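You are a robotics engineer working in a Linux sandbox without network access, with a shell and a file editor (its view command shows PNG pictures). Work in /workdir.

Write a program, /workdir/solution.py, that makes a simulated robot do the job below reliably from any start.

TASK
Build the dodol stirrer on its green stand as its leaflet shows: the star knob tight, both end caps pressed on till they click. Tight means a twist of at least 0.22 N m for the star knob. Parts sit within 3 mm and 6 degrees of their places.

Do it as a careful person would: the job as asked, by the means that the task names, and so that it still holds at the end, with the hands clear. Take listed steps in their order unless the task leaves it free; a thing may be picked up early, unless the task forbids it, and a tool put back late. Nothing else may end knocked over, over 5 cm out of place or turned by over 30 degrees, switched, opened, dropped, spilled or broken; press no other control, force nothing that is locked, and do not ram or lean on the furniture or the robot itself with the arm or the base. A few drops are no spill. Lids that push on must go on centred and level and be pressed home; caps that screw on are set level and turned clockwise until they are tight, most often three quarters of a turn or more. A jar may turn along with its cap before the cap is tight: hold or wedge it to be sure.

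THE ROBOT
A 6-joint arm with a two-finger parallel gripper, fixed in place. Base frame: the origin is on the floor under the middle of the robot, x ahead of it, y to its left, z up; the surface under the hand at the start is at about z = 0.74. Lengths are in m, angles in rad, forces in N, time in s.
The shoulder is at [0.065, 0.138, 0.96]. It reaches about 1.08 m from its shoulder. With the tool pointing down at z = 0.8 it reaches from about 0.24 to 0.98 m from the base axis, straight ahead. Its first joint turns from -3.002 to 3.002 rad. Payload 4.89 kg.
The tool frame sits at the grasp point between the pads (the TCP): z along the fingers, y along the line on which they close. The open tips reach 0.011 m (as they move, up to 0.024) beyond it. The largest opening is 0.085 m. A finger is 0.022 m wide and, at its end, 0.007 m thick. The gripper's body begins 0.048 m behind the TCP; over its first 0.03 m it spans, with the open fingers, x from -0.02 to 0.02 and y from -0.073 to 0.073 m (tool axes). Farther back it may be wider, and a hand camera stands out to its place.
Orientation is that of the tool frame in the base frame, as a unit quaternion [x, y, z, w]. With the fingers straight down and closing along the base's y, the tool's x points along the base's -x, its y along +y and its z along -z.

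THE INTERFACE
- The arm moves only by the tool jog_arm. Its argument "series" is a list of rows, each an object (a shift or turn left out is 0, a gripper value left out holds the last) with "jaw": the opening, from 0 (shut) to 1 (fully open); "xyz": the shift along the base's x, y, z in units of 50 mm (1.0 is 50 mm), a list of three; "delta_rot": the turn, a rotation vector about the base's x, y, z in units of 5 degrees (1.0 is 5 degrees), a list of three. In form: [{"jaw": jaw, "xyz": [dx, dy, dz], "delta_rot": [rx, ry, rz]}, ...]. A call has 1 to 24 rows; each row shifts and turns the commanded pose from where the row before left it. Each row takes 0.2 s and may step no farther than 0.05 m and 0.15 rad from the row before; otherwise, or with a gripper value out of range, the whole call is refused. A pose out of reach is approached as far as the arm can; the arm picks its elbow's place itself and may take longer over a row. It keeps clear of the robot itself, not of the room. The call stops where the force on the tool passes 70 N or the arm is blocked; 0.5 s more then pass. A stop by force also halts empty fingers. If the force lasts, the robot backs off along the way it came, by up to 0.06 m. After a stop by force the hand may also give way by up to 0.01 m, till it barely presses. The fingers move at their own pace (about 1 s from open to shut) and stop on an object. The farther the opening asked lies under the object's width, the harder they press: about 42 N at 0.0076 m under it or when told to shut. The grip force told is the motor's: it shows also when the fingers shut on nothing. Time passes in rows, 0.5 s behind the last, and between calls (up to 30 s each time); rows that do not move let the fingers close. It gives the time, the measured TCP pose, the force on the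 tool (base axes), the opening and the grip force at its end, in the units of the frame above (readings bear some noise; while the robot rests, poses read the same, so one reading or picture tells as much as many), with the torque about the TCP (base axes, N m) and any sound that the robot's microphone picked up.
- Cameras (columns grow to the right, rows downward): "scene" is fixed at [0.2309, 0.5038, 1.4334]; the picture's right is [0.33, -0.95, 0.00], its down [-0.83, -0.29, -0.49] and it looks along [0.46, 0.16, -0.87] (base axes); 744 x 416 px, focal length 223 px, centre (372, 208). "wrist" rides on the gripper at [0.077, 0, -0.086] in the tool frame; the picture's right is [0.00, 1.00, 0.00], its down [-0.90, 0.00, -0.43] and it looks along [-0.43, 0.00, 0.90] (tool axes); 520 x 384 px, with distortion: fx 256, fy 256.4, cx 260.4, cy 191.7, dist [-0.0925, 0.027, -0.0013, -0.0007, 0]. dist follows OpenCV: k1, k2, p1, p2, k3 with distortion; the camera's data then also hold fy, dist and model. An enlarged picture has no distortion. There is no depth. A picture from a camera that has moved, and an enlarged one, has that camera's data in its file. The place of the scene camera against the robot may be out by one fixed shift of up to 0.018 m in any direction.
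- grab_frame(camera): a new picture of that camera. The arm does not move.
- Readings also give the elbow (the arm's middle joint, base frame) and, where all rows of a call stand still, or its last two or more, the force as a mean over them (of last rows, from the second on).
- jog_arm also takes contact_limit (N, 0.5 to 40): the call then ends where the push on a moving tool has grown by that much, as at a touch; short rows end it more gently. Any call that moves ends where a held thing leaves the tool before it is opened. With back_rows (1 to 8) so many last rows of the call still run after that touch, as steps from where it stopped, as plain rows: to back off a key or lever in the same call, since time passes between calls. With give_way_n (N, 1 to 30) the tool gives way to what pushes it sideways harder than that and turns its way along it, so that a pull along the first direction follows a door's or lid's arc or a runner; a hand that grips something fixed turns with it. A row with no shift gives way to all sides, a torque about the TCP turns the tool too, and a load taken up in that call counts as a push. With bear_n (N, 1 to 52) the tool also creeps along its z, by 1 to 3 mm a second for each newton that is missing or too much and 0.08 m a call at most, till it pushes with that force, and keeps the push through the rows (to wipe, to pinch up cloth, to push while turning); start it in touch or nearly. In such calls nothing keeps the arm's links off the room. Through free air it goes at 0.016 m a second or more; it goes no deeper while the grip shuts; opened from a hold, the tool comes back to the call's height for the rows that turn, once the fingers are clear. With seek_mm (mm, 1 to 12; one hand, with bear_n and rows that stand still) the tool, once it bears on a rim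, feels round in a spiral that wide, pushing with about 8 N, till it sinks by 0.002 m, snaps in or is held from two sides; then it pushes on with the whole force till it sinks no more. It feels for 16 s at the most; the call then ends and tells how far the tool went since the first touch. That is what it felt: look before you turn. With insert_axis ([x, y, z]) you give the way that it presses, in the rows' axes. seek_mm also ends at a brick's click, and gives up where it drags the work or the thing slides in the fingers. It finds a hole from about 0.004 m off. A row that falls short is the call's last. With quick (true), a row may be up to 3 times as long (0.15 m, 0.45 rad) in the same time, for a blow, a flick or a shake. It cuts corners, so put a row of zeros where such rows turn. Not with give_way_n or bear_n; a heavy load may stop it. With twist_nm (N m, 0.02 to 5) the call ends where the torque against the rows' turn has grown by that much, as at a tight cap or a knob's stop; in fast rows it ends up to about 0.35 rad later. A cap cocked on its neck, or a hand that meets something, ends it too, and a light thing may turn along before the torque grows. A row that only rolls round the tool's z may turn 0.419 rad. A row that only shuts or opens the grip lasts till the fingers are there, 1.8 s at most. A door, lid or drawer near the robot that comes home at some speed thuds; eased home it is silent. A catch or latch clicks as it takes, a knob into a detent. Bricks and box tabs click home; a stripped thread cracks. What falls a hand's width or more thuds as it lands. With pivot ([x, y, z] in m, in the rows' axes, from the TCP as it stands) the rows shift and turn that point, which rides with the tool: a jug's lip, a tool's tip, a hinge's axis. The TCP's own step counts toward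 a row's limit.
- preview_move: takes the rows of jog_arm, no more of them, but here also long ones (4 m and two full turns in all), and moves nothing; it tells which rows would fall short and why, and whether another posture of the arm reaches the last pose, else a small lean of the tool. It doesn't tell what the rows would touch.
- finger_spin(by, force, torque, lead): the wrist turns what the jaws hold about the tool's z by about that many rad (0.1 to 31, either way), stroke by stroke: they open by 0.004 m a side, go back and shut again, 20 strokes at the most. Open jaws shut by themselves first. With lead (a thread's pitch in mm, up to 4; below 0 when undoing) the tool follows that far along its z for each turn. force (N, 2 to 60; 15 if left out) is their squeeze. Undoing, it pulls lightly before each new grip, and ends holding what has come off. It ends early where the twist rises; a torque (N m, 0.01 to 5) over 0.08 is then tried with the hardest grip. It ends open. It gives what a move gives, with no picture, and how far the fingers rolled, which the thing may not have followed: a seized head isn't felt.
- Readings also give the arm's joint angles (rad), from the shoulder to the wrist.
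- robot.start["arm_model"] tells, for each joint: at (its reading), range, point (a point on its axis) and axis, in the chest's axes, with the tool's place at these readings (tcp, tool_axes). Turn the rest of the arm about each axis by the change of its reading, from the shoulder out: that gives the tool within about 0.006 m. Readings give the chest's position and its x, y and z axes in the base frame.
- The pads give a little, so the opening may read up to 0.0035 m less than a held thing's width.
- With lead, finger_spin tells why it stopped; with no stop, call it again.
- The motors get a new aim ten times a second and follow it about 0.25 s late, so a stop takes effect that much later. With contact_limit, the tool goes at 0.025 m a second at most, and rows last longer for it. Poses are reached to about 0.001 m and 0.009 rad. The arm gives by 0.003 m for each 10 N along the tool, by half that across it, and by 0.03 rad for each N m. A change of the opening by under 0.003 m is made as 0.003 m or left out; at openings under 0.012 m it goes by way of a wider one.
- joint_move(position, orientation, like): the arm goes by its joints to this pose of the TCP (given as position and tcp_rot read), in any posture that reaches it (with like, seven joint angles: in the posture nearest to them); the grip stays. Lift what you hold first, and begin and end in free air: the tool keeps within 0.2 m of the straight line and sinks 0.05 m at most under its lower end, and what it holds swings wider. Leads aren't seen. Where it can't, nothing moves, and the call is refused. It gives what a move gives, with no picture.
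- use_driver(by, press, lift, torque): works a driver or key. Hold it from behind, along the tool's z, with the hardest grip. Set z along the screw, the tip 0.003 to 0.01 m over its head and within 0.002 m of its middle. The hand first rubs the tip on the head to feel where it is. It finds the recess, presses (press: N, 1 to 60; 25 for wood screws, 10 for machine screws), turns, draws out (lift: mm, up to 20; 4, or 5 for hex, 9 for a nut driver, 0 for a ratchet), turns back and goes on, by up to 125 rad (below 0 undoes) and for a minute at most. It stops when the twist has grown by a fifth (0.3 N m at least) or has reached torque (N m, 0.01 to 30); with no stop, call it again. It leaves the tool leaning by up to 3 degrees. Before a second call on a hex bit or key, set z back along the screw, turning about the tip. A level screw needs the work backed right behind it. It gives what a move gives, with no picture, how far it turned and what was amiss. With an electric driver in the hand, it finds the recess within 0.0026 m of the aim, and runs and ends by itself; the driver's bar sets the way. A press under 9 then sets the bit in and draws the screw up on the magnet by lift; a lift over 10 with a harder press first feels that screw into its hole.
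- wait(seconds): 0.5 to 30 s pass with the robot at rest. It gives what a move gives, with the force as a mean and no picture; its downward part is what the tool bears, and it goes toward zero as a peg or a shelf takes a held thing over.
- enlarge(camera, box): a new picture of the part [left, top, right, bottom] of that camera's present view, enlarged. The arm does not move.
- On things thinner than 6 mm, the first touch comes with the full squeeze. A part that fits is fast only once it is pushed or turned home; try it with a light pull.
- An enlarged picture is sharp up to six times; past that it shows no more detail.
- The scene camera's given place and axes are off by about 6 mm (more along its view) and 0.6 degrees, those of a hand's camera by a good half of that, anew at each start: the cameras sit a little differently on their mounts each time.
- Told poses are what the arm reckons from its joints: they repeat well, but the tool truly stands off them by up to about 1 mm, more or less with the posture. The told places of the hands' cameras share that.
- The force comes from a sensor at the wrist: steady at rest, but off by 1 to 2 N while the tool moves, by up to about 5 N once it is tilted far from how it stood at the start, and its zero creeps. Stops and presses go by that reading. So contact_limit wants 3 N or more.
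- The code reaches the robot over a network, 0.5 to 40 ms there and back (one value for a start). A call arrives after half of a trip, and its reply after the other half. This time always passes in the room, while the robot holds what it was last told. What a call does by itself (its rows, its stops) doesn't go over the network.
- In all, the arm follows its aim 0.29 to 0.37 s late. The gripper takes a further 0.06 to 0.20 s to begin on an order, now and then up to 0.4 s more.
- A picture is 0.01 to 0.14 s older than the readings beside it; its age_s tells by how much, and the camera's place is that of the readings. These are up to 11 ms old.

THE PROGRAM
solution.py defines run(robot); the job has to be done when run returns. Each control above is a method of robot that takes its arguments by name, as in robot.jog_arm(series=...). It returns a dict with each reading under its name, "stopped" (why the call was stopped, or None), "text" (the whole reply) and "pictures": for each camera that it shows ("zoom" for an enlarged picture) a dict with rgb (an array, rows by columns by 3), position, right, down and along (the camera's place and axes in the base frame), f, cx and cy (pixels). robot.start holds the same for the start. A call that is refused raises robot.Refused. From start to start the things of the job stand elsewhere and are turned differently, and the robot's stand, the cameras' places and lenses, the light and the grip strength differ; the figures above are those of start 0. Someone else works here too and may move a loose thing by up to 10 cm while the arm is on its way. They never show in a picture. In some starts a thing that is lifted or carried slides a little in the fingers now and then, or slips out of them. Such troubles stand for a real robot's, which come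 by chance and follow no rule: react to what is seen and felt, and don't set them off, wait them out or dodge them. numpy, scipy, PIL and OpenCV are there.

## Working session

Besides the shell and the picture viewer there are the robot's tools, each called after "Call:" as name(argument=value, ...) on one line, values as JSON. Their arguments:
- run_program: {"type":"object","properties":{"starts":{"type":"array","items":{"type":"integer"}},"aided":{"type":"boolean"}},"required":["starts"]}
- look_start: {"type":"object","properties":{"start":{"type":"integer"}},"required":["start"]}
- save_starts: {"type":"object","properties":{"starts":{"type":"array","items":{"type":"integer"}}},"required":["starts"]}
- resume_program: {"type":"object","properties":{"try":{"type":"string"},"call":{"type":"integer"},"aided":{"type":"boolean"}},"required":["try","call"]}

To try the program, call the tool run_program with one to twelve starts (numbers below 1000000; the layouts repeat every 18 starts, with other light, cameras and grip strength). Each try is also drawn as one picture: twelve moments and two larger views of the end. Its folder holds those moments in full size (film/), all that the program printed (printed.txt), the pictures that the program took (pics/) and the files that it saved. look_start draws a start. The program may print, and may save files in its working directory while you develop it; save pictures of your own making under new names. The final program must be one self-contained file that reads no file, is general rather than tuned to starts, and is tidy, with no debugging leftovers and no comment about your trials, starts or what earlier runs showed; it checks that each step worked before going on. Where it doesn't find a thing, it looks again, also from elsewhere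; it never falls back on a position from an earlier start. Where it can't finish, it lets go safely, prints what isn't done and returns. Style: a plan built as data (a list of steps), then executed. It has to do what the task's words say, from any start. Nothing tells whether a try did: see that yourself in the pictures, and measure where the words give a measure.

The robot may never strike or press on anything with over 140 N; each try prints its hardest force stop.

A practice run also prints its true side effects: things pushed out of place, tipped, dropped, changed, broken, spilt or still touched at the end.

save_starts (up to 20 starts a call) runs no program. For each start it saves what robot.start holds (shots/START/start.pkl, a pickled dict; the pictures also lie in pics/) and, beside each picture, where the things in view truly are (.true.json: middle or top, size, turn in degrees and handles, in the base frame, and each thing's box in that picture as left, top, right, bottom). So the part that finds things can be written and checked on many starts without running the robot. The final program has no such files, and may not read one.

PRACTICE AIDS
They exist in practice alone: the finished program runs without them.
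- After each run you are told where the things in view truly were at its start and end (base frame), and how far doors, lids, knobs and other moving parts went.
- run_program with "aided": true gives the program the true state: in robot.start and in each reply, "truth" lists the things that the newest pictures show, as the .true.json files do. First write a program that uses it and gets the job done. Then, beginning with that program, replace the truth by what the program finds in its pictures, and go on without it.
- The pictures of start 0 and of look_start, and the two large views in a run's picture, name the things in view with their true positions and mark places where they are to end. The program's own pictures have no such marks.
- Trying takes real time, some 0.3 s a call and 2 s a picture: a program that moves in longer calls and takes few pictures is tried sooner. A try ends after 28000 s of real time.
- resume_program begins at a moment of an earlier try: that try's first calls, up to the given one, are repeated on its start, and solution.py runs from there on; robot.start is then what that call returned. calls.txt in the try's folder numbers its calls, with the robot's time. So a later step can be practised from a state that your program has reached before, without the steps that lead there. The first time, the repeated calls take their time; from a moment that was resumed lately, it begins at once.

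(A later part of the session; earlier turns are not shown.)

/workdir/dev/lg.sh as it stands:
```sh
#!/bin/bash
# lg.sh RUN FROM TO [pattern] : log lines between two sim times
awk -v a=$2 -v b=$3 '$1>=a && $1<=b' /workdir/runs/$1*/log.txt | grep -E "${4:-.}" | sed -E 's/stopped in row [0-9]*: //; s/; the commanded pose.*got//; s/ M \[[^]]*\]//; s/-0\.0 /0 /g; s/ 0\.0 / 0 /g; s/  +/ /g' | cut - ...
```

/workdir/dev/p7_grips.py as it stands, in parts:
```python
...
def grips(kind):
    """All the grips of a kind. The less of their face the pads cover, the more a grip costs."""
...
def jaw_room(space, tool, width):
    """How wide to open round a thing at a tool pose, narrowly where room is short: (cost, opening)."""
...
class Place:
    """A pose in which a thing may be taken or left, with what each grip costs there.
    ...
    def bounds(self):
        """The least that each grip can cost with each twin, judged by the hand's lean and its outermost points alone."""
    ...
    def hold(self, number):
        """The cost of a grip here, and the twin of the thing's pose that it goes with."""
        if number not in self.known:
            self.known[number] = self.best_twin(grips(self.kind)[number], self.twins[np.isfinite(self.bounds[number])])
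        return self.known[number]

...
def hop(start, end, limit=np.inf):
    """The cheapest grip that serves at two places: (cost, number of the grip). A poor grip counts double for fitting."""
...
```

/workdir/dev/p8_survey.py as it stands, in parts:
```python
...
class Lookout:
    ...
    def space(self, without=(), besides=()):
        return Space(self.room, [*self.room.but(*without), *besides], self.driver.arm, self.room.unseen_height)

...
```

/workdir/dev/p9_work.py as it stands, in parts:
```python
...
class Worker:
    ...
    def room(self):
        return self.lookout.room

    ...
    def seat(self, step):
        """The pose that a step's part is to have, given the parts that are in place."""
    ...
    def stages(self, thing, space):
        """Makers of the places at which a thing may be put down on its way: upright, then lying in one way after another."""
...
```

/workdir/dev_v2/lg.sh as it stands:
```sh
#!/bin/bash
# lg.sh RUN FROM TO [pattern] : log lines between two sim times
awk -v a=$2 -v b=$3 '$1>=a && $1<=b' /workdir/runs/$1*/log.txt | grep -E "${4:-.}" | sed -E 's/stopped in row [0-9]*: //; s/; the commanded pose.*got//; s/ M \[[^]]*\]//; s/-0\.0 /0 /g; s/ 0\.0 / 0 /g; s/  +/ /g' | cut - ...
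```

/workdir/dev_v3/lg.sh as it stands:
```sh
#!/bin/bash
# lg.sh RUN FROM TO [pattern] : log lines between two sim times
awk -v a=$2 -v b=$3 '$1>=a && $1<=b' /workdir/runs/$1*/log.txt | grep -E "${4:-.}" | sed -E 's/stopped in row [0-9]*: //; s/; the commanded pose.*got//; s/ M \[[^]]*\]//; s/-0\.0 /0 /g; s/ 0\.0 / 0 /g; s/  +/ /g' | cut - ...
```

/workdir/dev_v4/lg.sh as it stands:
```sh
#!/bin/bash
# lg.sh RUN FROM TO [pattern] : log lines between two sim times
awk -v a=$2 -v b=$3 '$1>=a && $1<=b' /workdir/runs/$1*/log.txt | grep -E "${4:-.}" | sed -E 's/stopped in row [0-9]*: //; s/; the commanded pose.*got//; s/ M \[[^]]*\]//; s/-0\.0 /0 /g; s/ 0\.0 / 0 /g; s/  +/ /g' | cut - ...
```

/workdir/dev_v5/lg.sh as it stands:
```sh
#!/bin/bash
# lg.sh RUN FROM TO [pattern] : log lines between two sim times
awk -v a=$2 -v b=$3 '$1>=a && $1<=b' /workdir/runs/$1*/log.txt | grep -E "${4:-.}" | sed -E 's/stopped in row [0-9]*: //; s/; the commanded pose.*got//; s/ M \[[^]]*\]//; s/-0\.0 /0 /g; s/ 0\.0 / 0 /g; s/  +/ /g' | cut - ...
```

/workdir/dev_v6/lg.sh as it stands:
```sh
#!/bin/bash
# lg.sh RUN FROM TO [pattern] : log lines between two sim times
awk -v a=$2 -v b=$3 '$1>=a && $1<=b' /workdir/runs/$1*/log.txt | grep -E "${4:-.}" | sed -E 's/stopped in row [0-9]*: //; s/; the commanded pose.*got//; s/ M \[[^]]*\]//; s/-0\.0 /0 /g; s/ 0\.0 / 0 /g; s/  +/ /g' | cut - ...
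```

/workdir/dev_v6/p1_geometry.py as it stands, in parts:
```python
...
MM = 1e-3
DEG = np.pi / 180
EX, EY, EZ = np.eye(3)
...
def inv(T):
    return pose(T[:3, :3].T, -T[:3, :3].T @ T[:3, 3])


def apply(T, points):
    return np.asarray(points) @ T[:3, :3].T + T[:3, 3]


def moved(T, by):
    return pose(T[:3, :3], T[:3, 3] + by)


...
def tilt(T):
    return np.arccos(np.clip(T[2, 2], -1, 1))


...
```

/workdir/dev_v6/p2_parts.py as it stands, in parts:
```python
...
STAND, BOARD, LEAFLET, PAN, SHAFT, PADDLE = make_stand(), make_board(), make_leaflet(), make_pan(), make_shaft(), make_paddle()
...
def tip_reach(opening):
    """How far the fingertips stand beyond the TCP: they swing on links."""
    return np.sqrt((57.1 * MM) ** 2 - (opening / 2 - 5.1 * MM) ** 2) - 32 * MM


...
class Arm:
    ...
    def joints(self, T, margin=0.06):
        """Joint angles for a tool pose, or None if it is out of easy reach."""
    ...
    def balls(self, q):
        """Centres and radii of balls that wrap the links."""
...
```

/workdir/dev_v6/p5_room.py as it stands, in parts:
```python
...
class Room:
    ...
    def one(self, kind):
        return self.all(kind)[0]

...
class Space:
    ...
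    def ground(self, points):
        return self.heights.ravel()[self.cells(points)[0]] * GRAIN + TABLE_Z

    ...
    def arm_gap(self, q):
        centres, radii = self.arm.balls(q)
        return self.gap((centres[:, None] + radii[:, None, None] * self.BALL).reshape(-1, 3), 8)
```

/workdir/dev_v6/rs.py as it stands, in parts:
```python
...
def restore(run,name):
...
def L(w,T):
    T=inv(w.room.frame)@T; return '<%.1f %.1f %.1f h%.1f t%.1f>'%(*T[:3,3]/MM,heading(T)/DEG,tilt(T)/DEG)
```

```bash
cd /workdir/dev; ./lg.sh 019_start185 783 812 ; echo; ./lg.sh 019_start194 490 620; grep -n -B1 "leant" ../runs/019_start194/replies.txt | sed -E 's/ \| (torque|elbow|chest position|chest axes|joints allow)[^|]*//g' | cut -c1-460
```

```text
 783 verify small gear 0.79 (-0.1 0 -0.5 | 0 0.1 2.0) #152
 783 parent small gear 0.76 (-0.3 0 0 | 0 0 -0.2) #153
 783 parent small gear 0.77 (-0.1 0 0 | 0 0 -0.0) #154
 783 pick crank 1.2 w 26.9 slant 0 to <60.5 1.0 174.0 h-75.2 t0.0> True
 786 observe crank 0.8 0.82 1.3 #155
 786 now <305.6 -108.0 8.0 h-135.1 t0.0> level 
 787 observe crank 0.8 0.82 0.56 #156
 787 now <305.4 -108.0 8.0 h-135.1 t0.0> level 
 790 down False [-0.28 0.18 0.11]
 792 shut 26.9 24.7 F [0.6 0.2 0.1] w 26.9
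 794 hold crank 0.64 (-0.1 0.3 -0.1 | -0.1 0.1 -0.1) or 0.68 (0.2 0.3 -0.8 | -0.1 0.2 -0.2) 26.9 #157
 797 hold crank 0.74 (0.0 0.1 -0.1 | -0.1 0 -0.1) or 0.76 (0.3 0.1 -0.6 | -0.1 0.1 -0.1) 26.9 #158
 799 hold crank 0.75 (0.1 0 -0.1 | 0 0.1 -0.1) or 0.78 (0.4 0.1 -0.7 | 0 0.1 -0.1) 26.9 #159
 803 lower False [0.038 0.62 -0.069] F [0.1 0.5 2.4] w 26.9
 803 home -0.19
 810 verify crank 0.66 (0.5 -0.7 0.6 | -0.1 0 -6.9) #160
 810 parent crank 0.6 (0.5 -0.7 0 | 0 0 0.1) #161
 810 pick yellow end cap 0.82 w 18.0 slant 0 to <-0.8 0.4 152.0 h0.0 t0.0> True

 491 hold paddle 0.81 (-0.1 -0.1 0 | -0.1 0.2 0.1) or 0.82 (-0.4 -0.1 0.5 | -0.1 0.2 0.2) 16.0 #118
 491 parent paddle shaft 0.81 (0.1 0.2 0 | 0 0.0 0.0) #119
 493 hold paddle 0.82 (-0.1 0 0 | -0.1 0.1 0.0) or 0.82 (-0.2 -0.1 0.2 | -0.1 0.2 0.1) 16.0 #120
 493 parent paddle shaft 0.83 (0 0 0 | 0 0.0 -0.0) #121
 499 lower False [0 0.21 -0.34] F [-1.3 -0.5 3.8] w 16.0
 505 verify paddle 0.83 (0 -0.1 0.1 | 0.1 -0.3 -0.3) #122
 505 parent paddle 0.77 (-0.4 -0.2 0 | 0 0 0.1) #123
 505 pick gear arm 1.0 w 44.0 slant 0 to <0 0 105.0 h0.0 t0.0> True
 509 observe gear arm 0.83 0.85 0.32 #124
 509 now <22.2 -208.9 0 h-12.5 t0.0> level 
 511 observe gear arm 0.86 0.88 0.68 #125
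 511 now <22.2 -208.9 0 h-12.5 t0.0> level 
 514 down False [-0.46 -0.2 -0.24]
 515 shut 44.1 41.0 F [-0.5 -1.1 0.9] w 44.1
 517 hold gear arm 0.76 (-0.6 -0.4 -0.1 | 0 -0.1 -0.1) or 0.78 (-0.7 -0.4 -0.3 | 0.1 -0.3 -0.1) 44.1 #126
 519 SOUND thud
 519 TROUBLE gear arm Trouble('a part slipped in the fingers') 
 539 confirm gear arm 0.6 0.12 #127
 543 confirm gear arm 0.57 0.63 #128
 543 now <16.7 -232.7 22.0 h-17.6 t90.0> level 
 543 stock 129 missing [] mount [-0.068 -0.077 0.21] [2.8 -1.5 -10.1] walls 577.5 350.5
 543 pick gear arm 7.5 w 8.0 slant 60.0 to <-322.9 -132.2 0 h-45.0 t0.0> False
 546 observe gear arm 0.86 0.85 1.6 #130
 546 now <16.4 -232.9 22.0 h-17.5 t90.0> level 
 547 observe gear arm 0.83 0.81 1.3 #131
 547 now <16.5 -233.1 22.0 h-17.6 t90.0> level 
 551 down False [-0.6 -0.16 0.33]
 552 shut 8.2 41.8 F [0.6 -1.6 0.7] w 8.2
 554 hold gear arm 0.75 (-0.2 -0.4 -0.1 | 0.2 -0.3 0.1) or 0.78 (0.0 -0.5 -0.8 | 0 -0.1 0.1) 8.2 #132
 559 hold gear arm 0.16 (-1.6 0.1 0 | 0.2 0 0.1) or 0.34 (-7.7 -0.1 2.5 | 0 -18.5 -0.5) 7.4 #133
 563 hold gear arm 0.29 (0 0 0 | 0 -0.1 0.0) or 0.32 (0.3 -0.1 -0.4 | 0 -0.8 0.3) 7.4 #134
 567 TROUBLE gear arm Trouble('the arm touched something') 
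 615 confirm gear arm 0.83 0.23 #135
 615 now <-331.7 -138.5 0 h-53.2 t0.0> level 
 615 stock 136 missing [] mount [-0.068 -0.077 0.21] [2.8 -1.5 -10.1] walls 577.5 350.5
 615 pick gear arm 1.1 w 44.0 slant 0 to <0 0 105.0 h0.0 t0.0> True
 619 observe gear arm 0.84 0.86 1.1 #137
 619 now <-331.8 -138.8 0 h-53.2 t0.0> level 
 620 observe gear arm 0.85 0.87 1.1 #138
 620 now <-331.6 -139.3 0 h-53.1 t0.0> level 
515-jog_arm {'series': 2, 'contact_limit': 7}
516:   time_s: 566.0 | position: [0.1475, 0.7211, 0.818] | tcp_rot: [0.002, 0.772, 0.001, -0.635] | wrist_force: [4.6, 2.0, -5.6]| grip_width: 0.0074 | grip_force: 41.8 | joint angles: [0.976, 1.168, 0.0, 0.846, 0.784, 0.616, 0.283]| joints allow a turn about the tool's z of: [2.793, -3.316] | the forearm leant on something, up to 5 N| chest axes: [[1.0, 0.0, 0.0001], [0.0, 1.0, 0.0], [-0.0001, 0.0, 1.0]]
517-jog_arm {'series': 3}
518:   time_s: 567.2 | position: [0.1473, 0.7212, 0.8473] | tcp_rot: [0.003, 0.772, 0.001, -0.635] | wrist_force: [3.7, 1.9, -6.0]| grip_width: 0.0074 | grip_force: 42.3 | joint angles: [0.977, 1.129, 0.0, 0.845, 0.742, 0.616, 0.283]| joints allow a turn about the tool's z of: [2.793, -3.316] | the forearm leant on something, up to 6 N| chest axes: [[1.0, 0.0, 0.0], [0.0, 1.0, -0.0001], [0.0, 0.0001, 1.0]]
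--
523-jog_arm {'series': 24, 'contact_limit': 6}
524:   time_s: 575.8 | position: [0.1481, 0.722, 0.817] | tcp_rot: [0.001, 0.773, 0.002, -0.634] | wrist_force: [3.9, 2.2, -5.3]| grip_width: 0.0074 | grip_force: 42.1 | joint angles: [0.976, 1.171, 0.0, 0.843, 0.789, 0.616, 0.284]| joints allow a turn about the tool's z of: [2.793, -3.316] | the forearm leant on something, up to 31 N| chest axes: [[1.0, 0.0, 0.0005], [0.0, 1.0, 0.0007], [-0.0005, -0.0007, 1.0]] | hardest press of base, trunk or arm so far
525-jog_arm {'series': 3}
526:   time_s: 577.0 | position: [0.1468, 0.7211, 0.8416] | tcp_rot: [0.005, 0.772, -0.001, -0.636] | wrist_force: [3.9, 1.9, -6.1]| grip_width: 0.0074 | grip_force: 42.1 | joint angles: [0.977, 1.138, 0.0, 0.843, 0.747, 0.616, 0.284]| joints allow a turn about the tool's z of: [2.793, -3.316] | the forearm leant on something, up to 32 N| chest axes: [[1.0, 0.0, 0.0], [0.0, 1.0, -0.0001], [0.0, 0.0001, 1.0]] | hardest press of base, trunk or arm so far: 32
--
531-jog_arm {'series': 24, 'contact_limit': 6}
532:   time_s: 585.5 | position: [0.1484, 0.7226, 0.8163] | tcp_rot: [0.001, 0.774, 0.005, -0.633] | wrist_force: [4.1, 1.7, -5.3]| grip_width: 0.0074 | grip_force: 41.5 | joint angles: [0.976, 1.173, 0.0, 0.84, 0.791, 0.618, 0.284]| joints allow a turn about the tool's z of: [2.793, -3.316] | the forearm leant on something, up to 44 N| chest axes: [[1.0, 0.0, 0.0007], [0.0, 1.0, 0.0009], [-0.0007, -0.0009, 1.0]] | hardest press of base, trunk or arm so fa
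533-jog_arm {'series': 3}
534:   time_s: 586.7 | position: [0.1468, 0.7206, 0.8379] | tcp_rot: [0.005, 0.772, -0.001, -0.636] | wrist_force: [4.2, 1.9, -6.0]| grip_width: 0.0074 | grip_force: 42.0 | joint angles: [0.977, 1.141, 0.0, 0.845, 0.752, 0.616, 0.284]| joints allow a turn about the tool's z of: [2.793, -3.316] | the forearm leant on something, up to 45 N| chest axes: [[1.0, 0.0, 0.0], [0.0, 1.0, -0.0001], [0.0, 0.0001, 1.0]] | hardest press of base, trunk or arm so far: 45
--
539-jog_arm {'series': 24, 'contact_limit': 6}
540:   time_s: 595.2 | position: [0.1485, 0.7238, 0.8151] | tcp_rot: [-0.002, 0.776, 0.007, -0.631] | wrist_force: [4.0, 2.0, -5.1]| grip_width: 0.0074 | grip_force: 42.2 | joint angles: [0.977, 1.175, 0.0, 0.836, 0.799, 0.616, 0.284]| joints allow a turn about the tool's z of: [2.793, -3.316] | the forearm leant on something, up to 66 N| chest axes: [[1.0, 0.0, 0.001], [0.0, 1.0, 0.0014], [-0.001, -0.0014, 1.0]] | hardest press of base, trunk or arm so fa
541-jog_arm {'series': 3}
542:   time_s: 596.4 | position: [0.1472, 0.7208, 0.8323] | tcp_rot: [0.005, 0.772, -0.001, -0.636] | wrist_force: [4.1, 1.9, -5.6]| grip_width: 0.0074 | grip_force: 42.1 | joint angles: [0.977, 1.15, 0.0, 0.845, 0.759, 0.616, 0.284]| joints allow a turn about the tool's z of: [2.793, -3.316] | the forearm leant on something, up to 66 N| chest axes: [[1.0, 0.0, 0.0], [0.0, 1.0, -0.0001], [0.0, 0.0001, 1.0]] | hardest press of base, trunk or arm so far: 66 
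```

```bash
cd /workdir/dev; cat > t45.py <<'E'
from rs import *
from collections import Counter
for run,name in (('019_start190','trouble1'),('016_start46',38)):
    w=restore(run,name)
    th=w.room.one(SHAFT); print(L(w,th.T),w.room.side,w.room.back)
    sp=w.lookout.space([th]); rows=[]
    start=Place(SHAFT,th.T,sp)
    for n,g in enumerate(grips(SHAFT)):
        tool=th.T@g.T
        if not np.isfinite(start.bounds[n]).any(): continue
        lean=np.arccos(-tool[2,2])/DEG
        q=sp.arm.joints(tool); hi=sp.arm.joints(moved(tool,0.09*EZ))
        if q is None or hi is None: rows.append('reach'); continue
        jr=jaw_room(sp,tool,g.width)[0]
        if jr==np.inf: rows.append('jaw'); continue
        ag=min(sp.arm_gap(q),sp.arm_gap(hi))
        if ag<4: rows.append('arm%d'%(ag//10*10)); continue
        if not g.fits: rows.append('fits'); continue
        if start.hold(n)[0]==np.inf: rows.append('clear'); continue
        rows.append('ok slant %d z%d'%(g.slant/DEG,(g.T[:3,3]+g.T[:3,2]*tip_reach(g.width))[2]/MM//10*10))
    print(sorted(Counter(rows).items()))
    step=w.plan[1]; goal=Place(SHAFT,w.seat(step),sp,0,0,2,30*MM); goal.step=step
    for k,st in enumerate(w.stages(th,sp)):
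        pl=st()
        print(' stage',k,len(pl),round(tilt(pl[0].T)/DEG),'from start',[float(round(hop(start,p)[0],1)) for p in pl],'to goal',[float(round(hop(p,goal)[0],1)) for p in pl])
E
python t45.py
```

```text
<497.4 -60.2 6.8 h-176.8 t36.3> 0.5745 0.35050000000000003
[('arm-10', 12), ('arm-30', 8), ('arm-40', 2), ('arm0', 30), ('clear', 152), ('fits', 220), ('jaw', 2922), ('ok slant 105 z100', 4), ('ok slant 82 z100', 4), ('ok slant 89 z100', 4), ('ok slant 97 z100', 8), ('reach', 1504)]
 stage 0 8 0 from start [inf, inf, inf, inf, inf, inf, inf, inf] to goal [0.4, 0.5, 0.5, 0.5, 0.4, 0.5, 0.5, 0.4]
 stage 1 16 52 from start [inf, inf, inf, inf, inf, inf, inf, inf, inf, inf, inf, inf, inf, inf, inf, inf] to goal [1.9, 1.9, 1.1, 1.1, 1.3, 1.2, 1.1, 1.1, 1.1, 1.1, 1.1, 1.1, 1.9, 1.8, 1.1, 1.1]
 stage 2 16 114 from start [inf, inf, inf, inf, inf, inf, inf, inf, inf, inf, inf, inf, inf, inf, inf, inf] to goal [inf, inf, inf, inf, inf, inf, inf, inf, inf, inf, inf, inf, inf, inf, inf, inf]
 stage 3 16 127 from start [inf, inf, inf, inf, inf, inf, inf, inf, inf, inf, inf, inf, inf, inf, inf, inf] to goal [inf, inf, inf, inf, inf, inf, inf, inf, inf, inf, inf, inf, inf, inf, inf, inf]
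<497.4 -60.4 6.4 h-176.7 t36.3> 0.5775 0.35050000000000003
[('arm-10', 12), ('arm-30', 6), ('arm-40', 2), ('arm-50', 2), ('arm0', 16), ('clear', 154), ('fits', 296), ('jaw', 2800), ('ok slant 105 z100', 8), ('ok slant 59 z100', 2), ('ok slant 67 z100', 4), ('ok slant 75 z100', 8), ('ok slant 82 z100', 8), ('ok slant 89 z100', 4), ('ok slant 90 z100', 8), ('ok slant 97 z100', 12), ('reach', 1480)]
 stage 0 8 0 from start [3.2, inf, inf, 3.0, 3.4, inf, inf, inf] to goal [0.5, 0.5, 0.5, 0.4, 0.4, 0.4, 0.5, 0.4]
 stage 1 16 52 from start [inf, inf, inf, inf, inf, inf, inf, inf, inf, inf, inf, inf, inf, inf, inf, inf] to goal [1.9, 1.9, 1.1, 1.1, 1.3, 1.2, 1.1, 1.1, 1.1, 1.1, 1.1, 1.1, 1.9, 1.8, 1.1, 1.1]
 stage 2 16 114 from start [inf, inf, inf, inf, inf, inf, inf, inf, inf, inf, inf, inf, inf, inf, inf, inf] to goal [inf, inf, inf, inf, inf, inf, inf, inf, inf, inf, inf, inf, inf, inf, inf, inf]
 stage 3 16 127 from start [inf, inf, inf, inf, inf, inf, inf, inf, inf, inf, inf, inf, inf, inf, inf, inf] to goal [inf, inf, inf, inf, inf, inf, inf, inf, inf, inf, inf, inf, inf, inf, inf, inf]
```

```bash
cd /workdir/dev; cat > t46.py <<'E'
from rs import *
w=restore('019_start194','trouble2')
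sp=w.lookout.space([w.held]); arm=w.driver.arm
for q in ([0.976,1.168,0.846,0.784,0.616,0.283],[0.977,1.129,0.845,0.742,0.616,0.283],[0.977,1.15,0.845,0.76,0.616,0.283]):
    q=np.array(q); c,r=arm.balls(q)
    pts=(c[:,None]+r[:,None,None]*sp.BALL).reshape(-1,3)
    d=pts[:,2]-sp.ground(pts); k=d.argmin()
    print(sp.arm_gap(q),'least height over things',d[k]/MM,'at',apply(inv(w.room.frame),pts[k])/MM,'ball',k//len(sp.BALL))
E
python t46.py; grep -n "def rests" -A28 p4_search.py; grep -n "def nearest_twin" -A8 p*.py
```

```text
0 least height over things -10.391748698367897 at [-96.08647095  31.72857856  71.5582513 ] ball 28
12 least height over things 18.950924919455048 at [-96.72153591  30.89844398 100.90092492] ball 28
0 least height over things 3.195592978120665 at [-96.74251114  31.00618853  85.14559298] ball 28
32:def rests(kind):
33-    """The attitudes in which a kind lies still on a level top, the upright one first."""
34-    planes = ConvexHull(kind.shape.corners - kind.weight_at).equations
35-    planes = planes[np.argsort(-planes[:, 3])]
36-    plumb = -planes[:, 3:] * planes[:, :3]
37-    steady = (plumb @ planes[:, :3].T + planes[:, 3]).max(1) < 0.005 * MM
38-    downs = []
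39-    for down in planes[steady, :3]:
40-        alike = np.array([apply(spin(a), down) for a in np.arange(0, 2 * np.pi, 2 * np.pi / (kind.fold or 48))])
41-        if all((alike @ known).max() < np.cos(12 * DEG) for known in downs):
42-            downs.append(down)
43-    return [rot(swing(down, -EZ)) for down in sorted(downs, key=lambda down: down[2])]
44-
45-
46-def template_size(kind):
47-    return np.clip(kind.shape.radius / (1.4 * MM), 18, 45)
48-
49-
50-@functools.cache
51-def attitudes(kind, which):
52-    """Turns to try, with the height of the middle for each: 'upright', 'resting' or 'any'."""
53-    step = 4.5 / template_size(kind)
54-    headings = lambda fold: [spin(a)[:3, :3] for a in np.linspace(0, 2 * np.pi / fold, int(2 * np.pi / fold / step) + 1, endpoint=False)]
55-    turns = headings(kind.fold) if kind.fold else [np.eye(3)]
56-    if which == 'resting':
57-        turns += [H @ R for R in rests(kind)[1:] for H in headings(1)]
58-    if which == 'any':
59-        step = 0.22
60-        rolls = headings(kind.fold) if kind.fold else [np.eye(3)]
p4_search.py:172:def nearest_twin(kind, T, like):
p4_search.py-173-    """Of the poses that look the same as T, the one nearest to another."""
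p4_search.py-174-    turn = heading(inv(T) @ like)
p4_search.py-175-    period = 2 * np.pi / kind.fold if kind.fold else 1e-9
p4_search.py-176-    return T @ spin(turn - wrap(turn, period))
p4_search.py-177-
p4_search.py-178-
p4_search.py-179-def matches(kind, T, views, spread, others=None, count=260):
p4_search.py-180-    """The edges near a thing's outline in each view that shows it, with the spread in pixels."""
```

```bash
cd /workdir/dev; wc -l p*.py
```

```text
   223 p1_geometry.py
   288 p2_parts.py
   176 p3_fit.py
   248 p4_search.py
   143 p5_room.py
   160 p5b_find.py
   254 p6_motion.py
   289 p7_grips.py
   268 p8_survey.py
   610 p9_work.py
  2659 total
```

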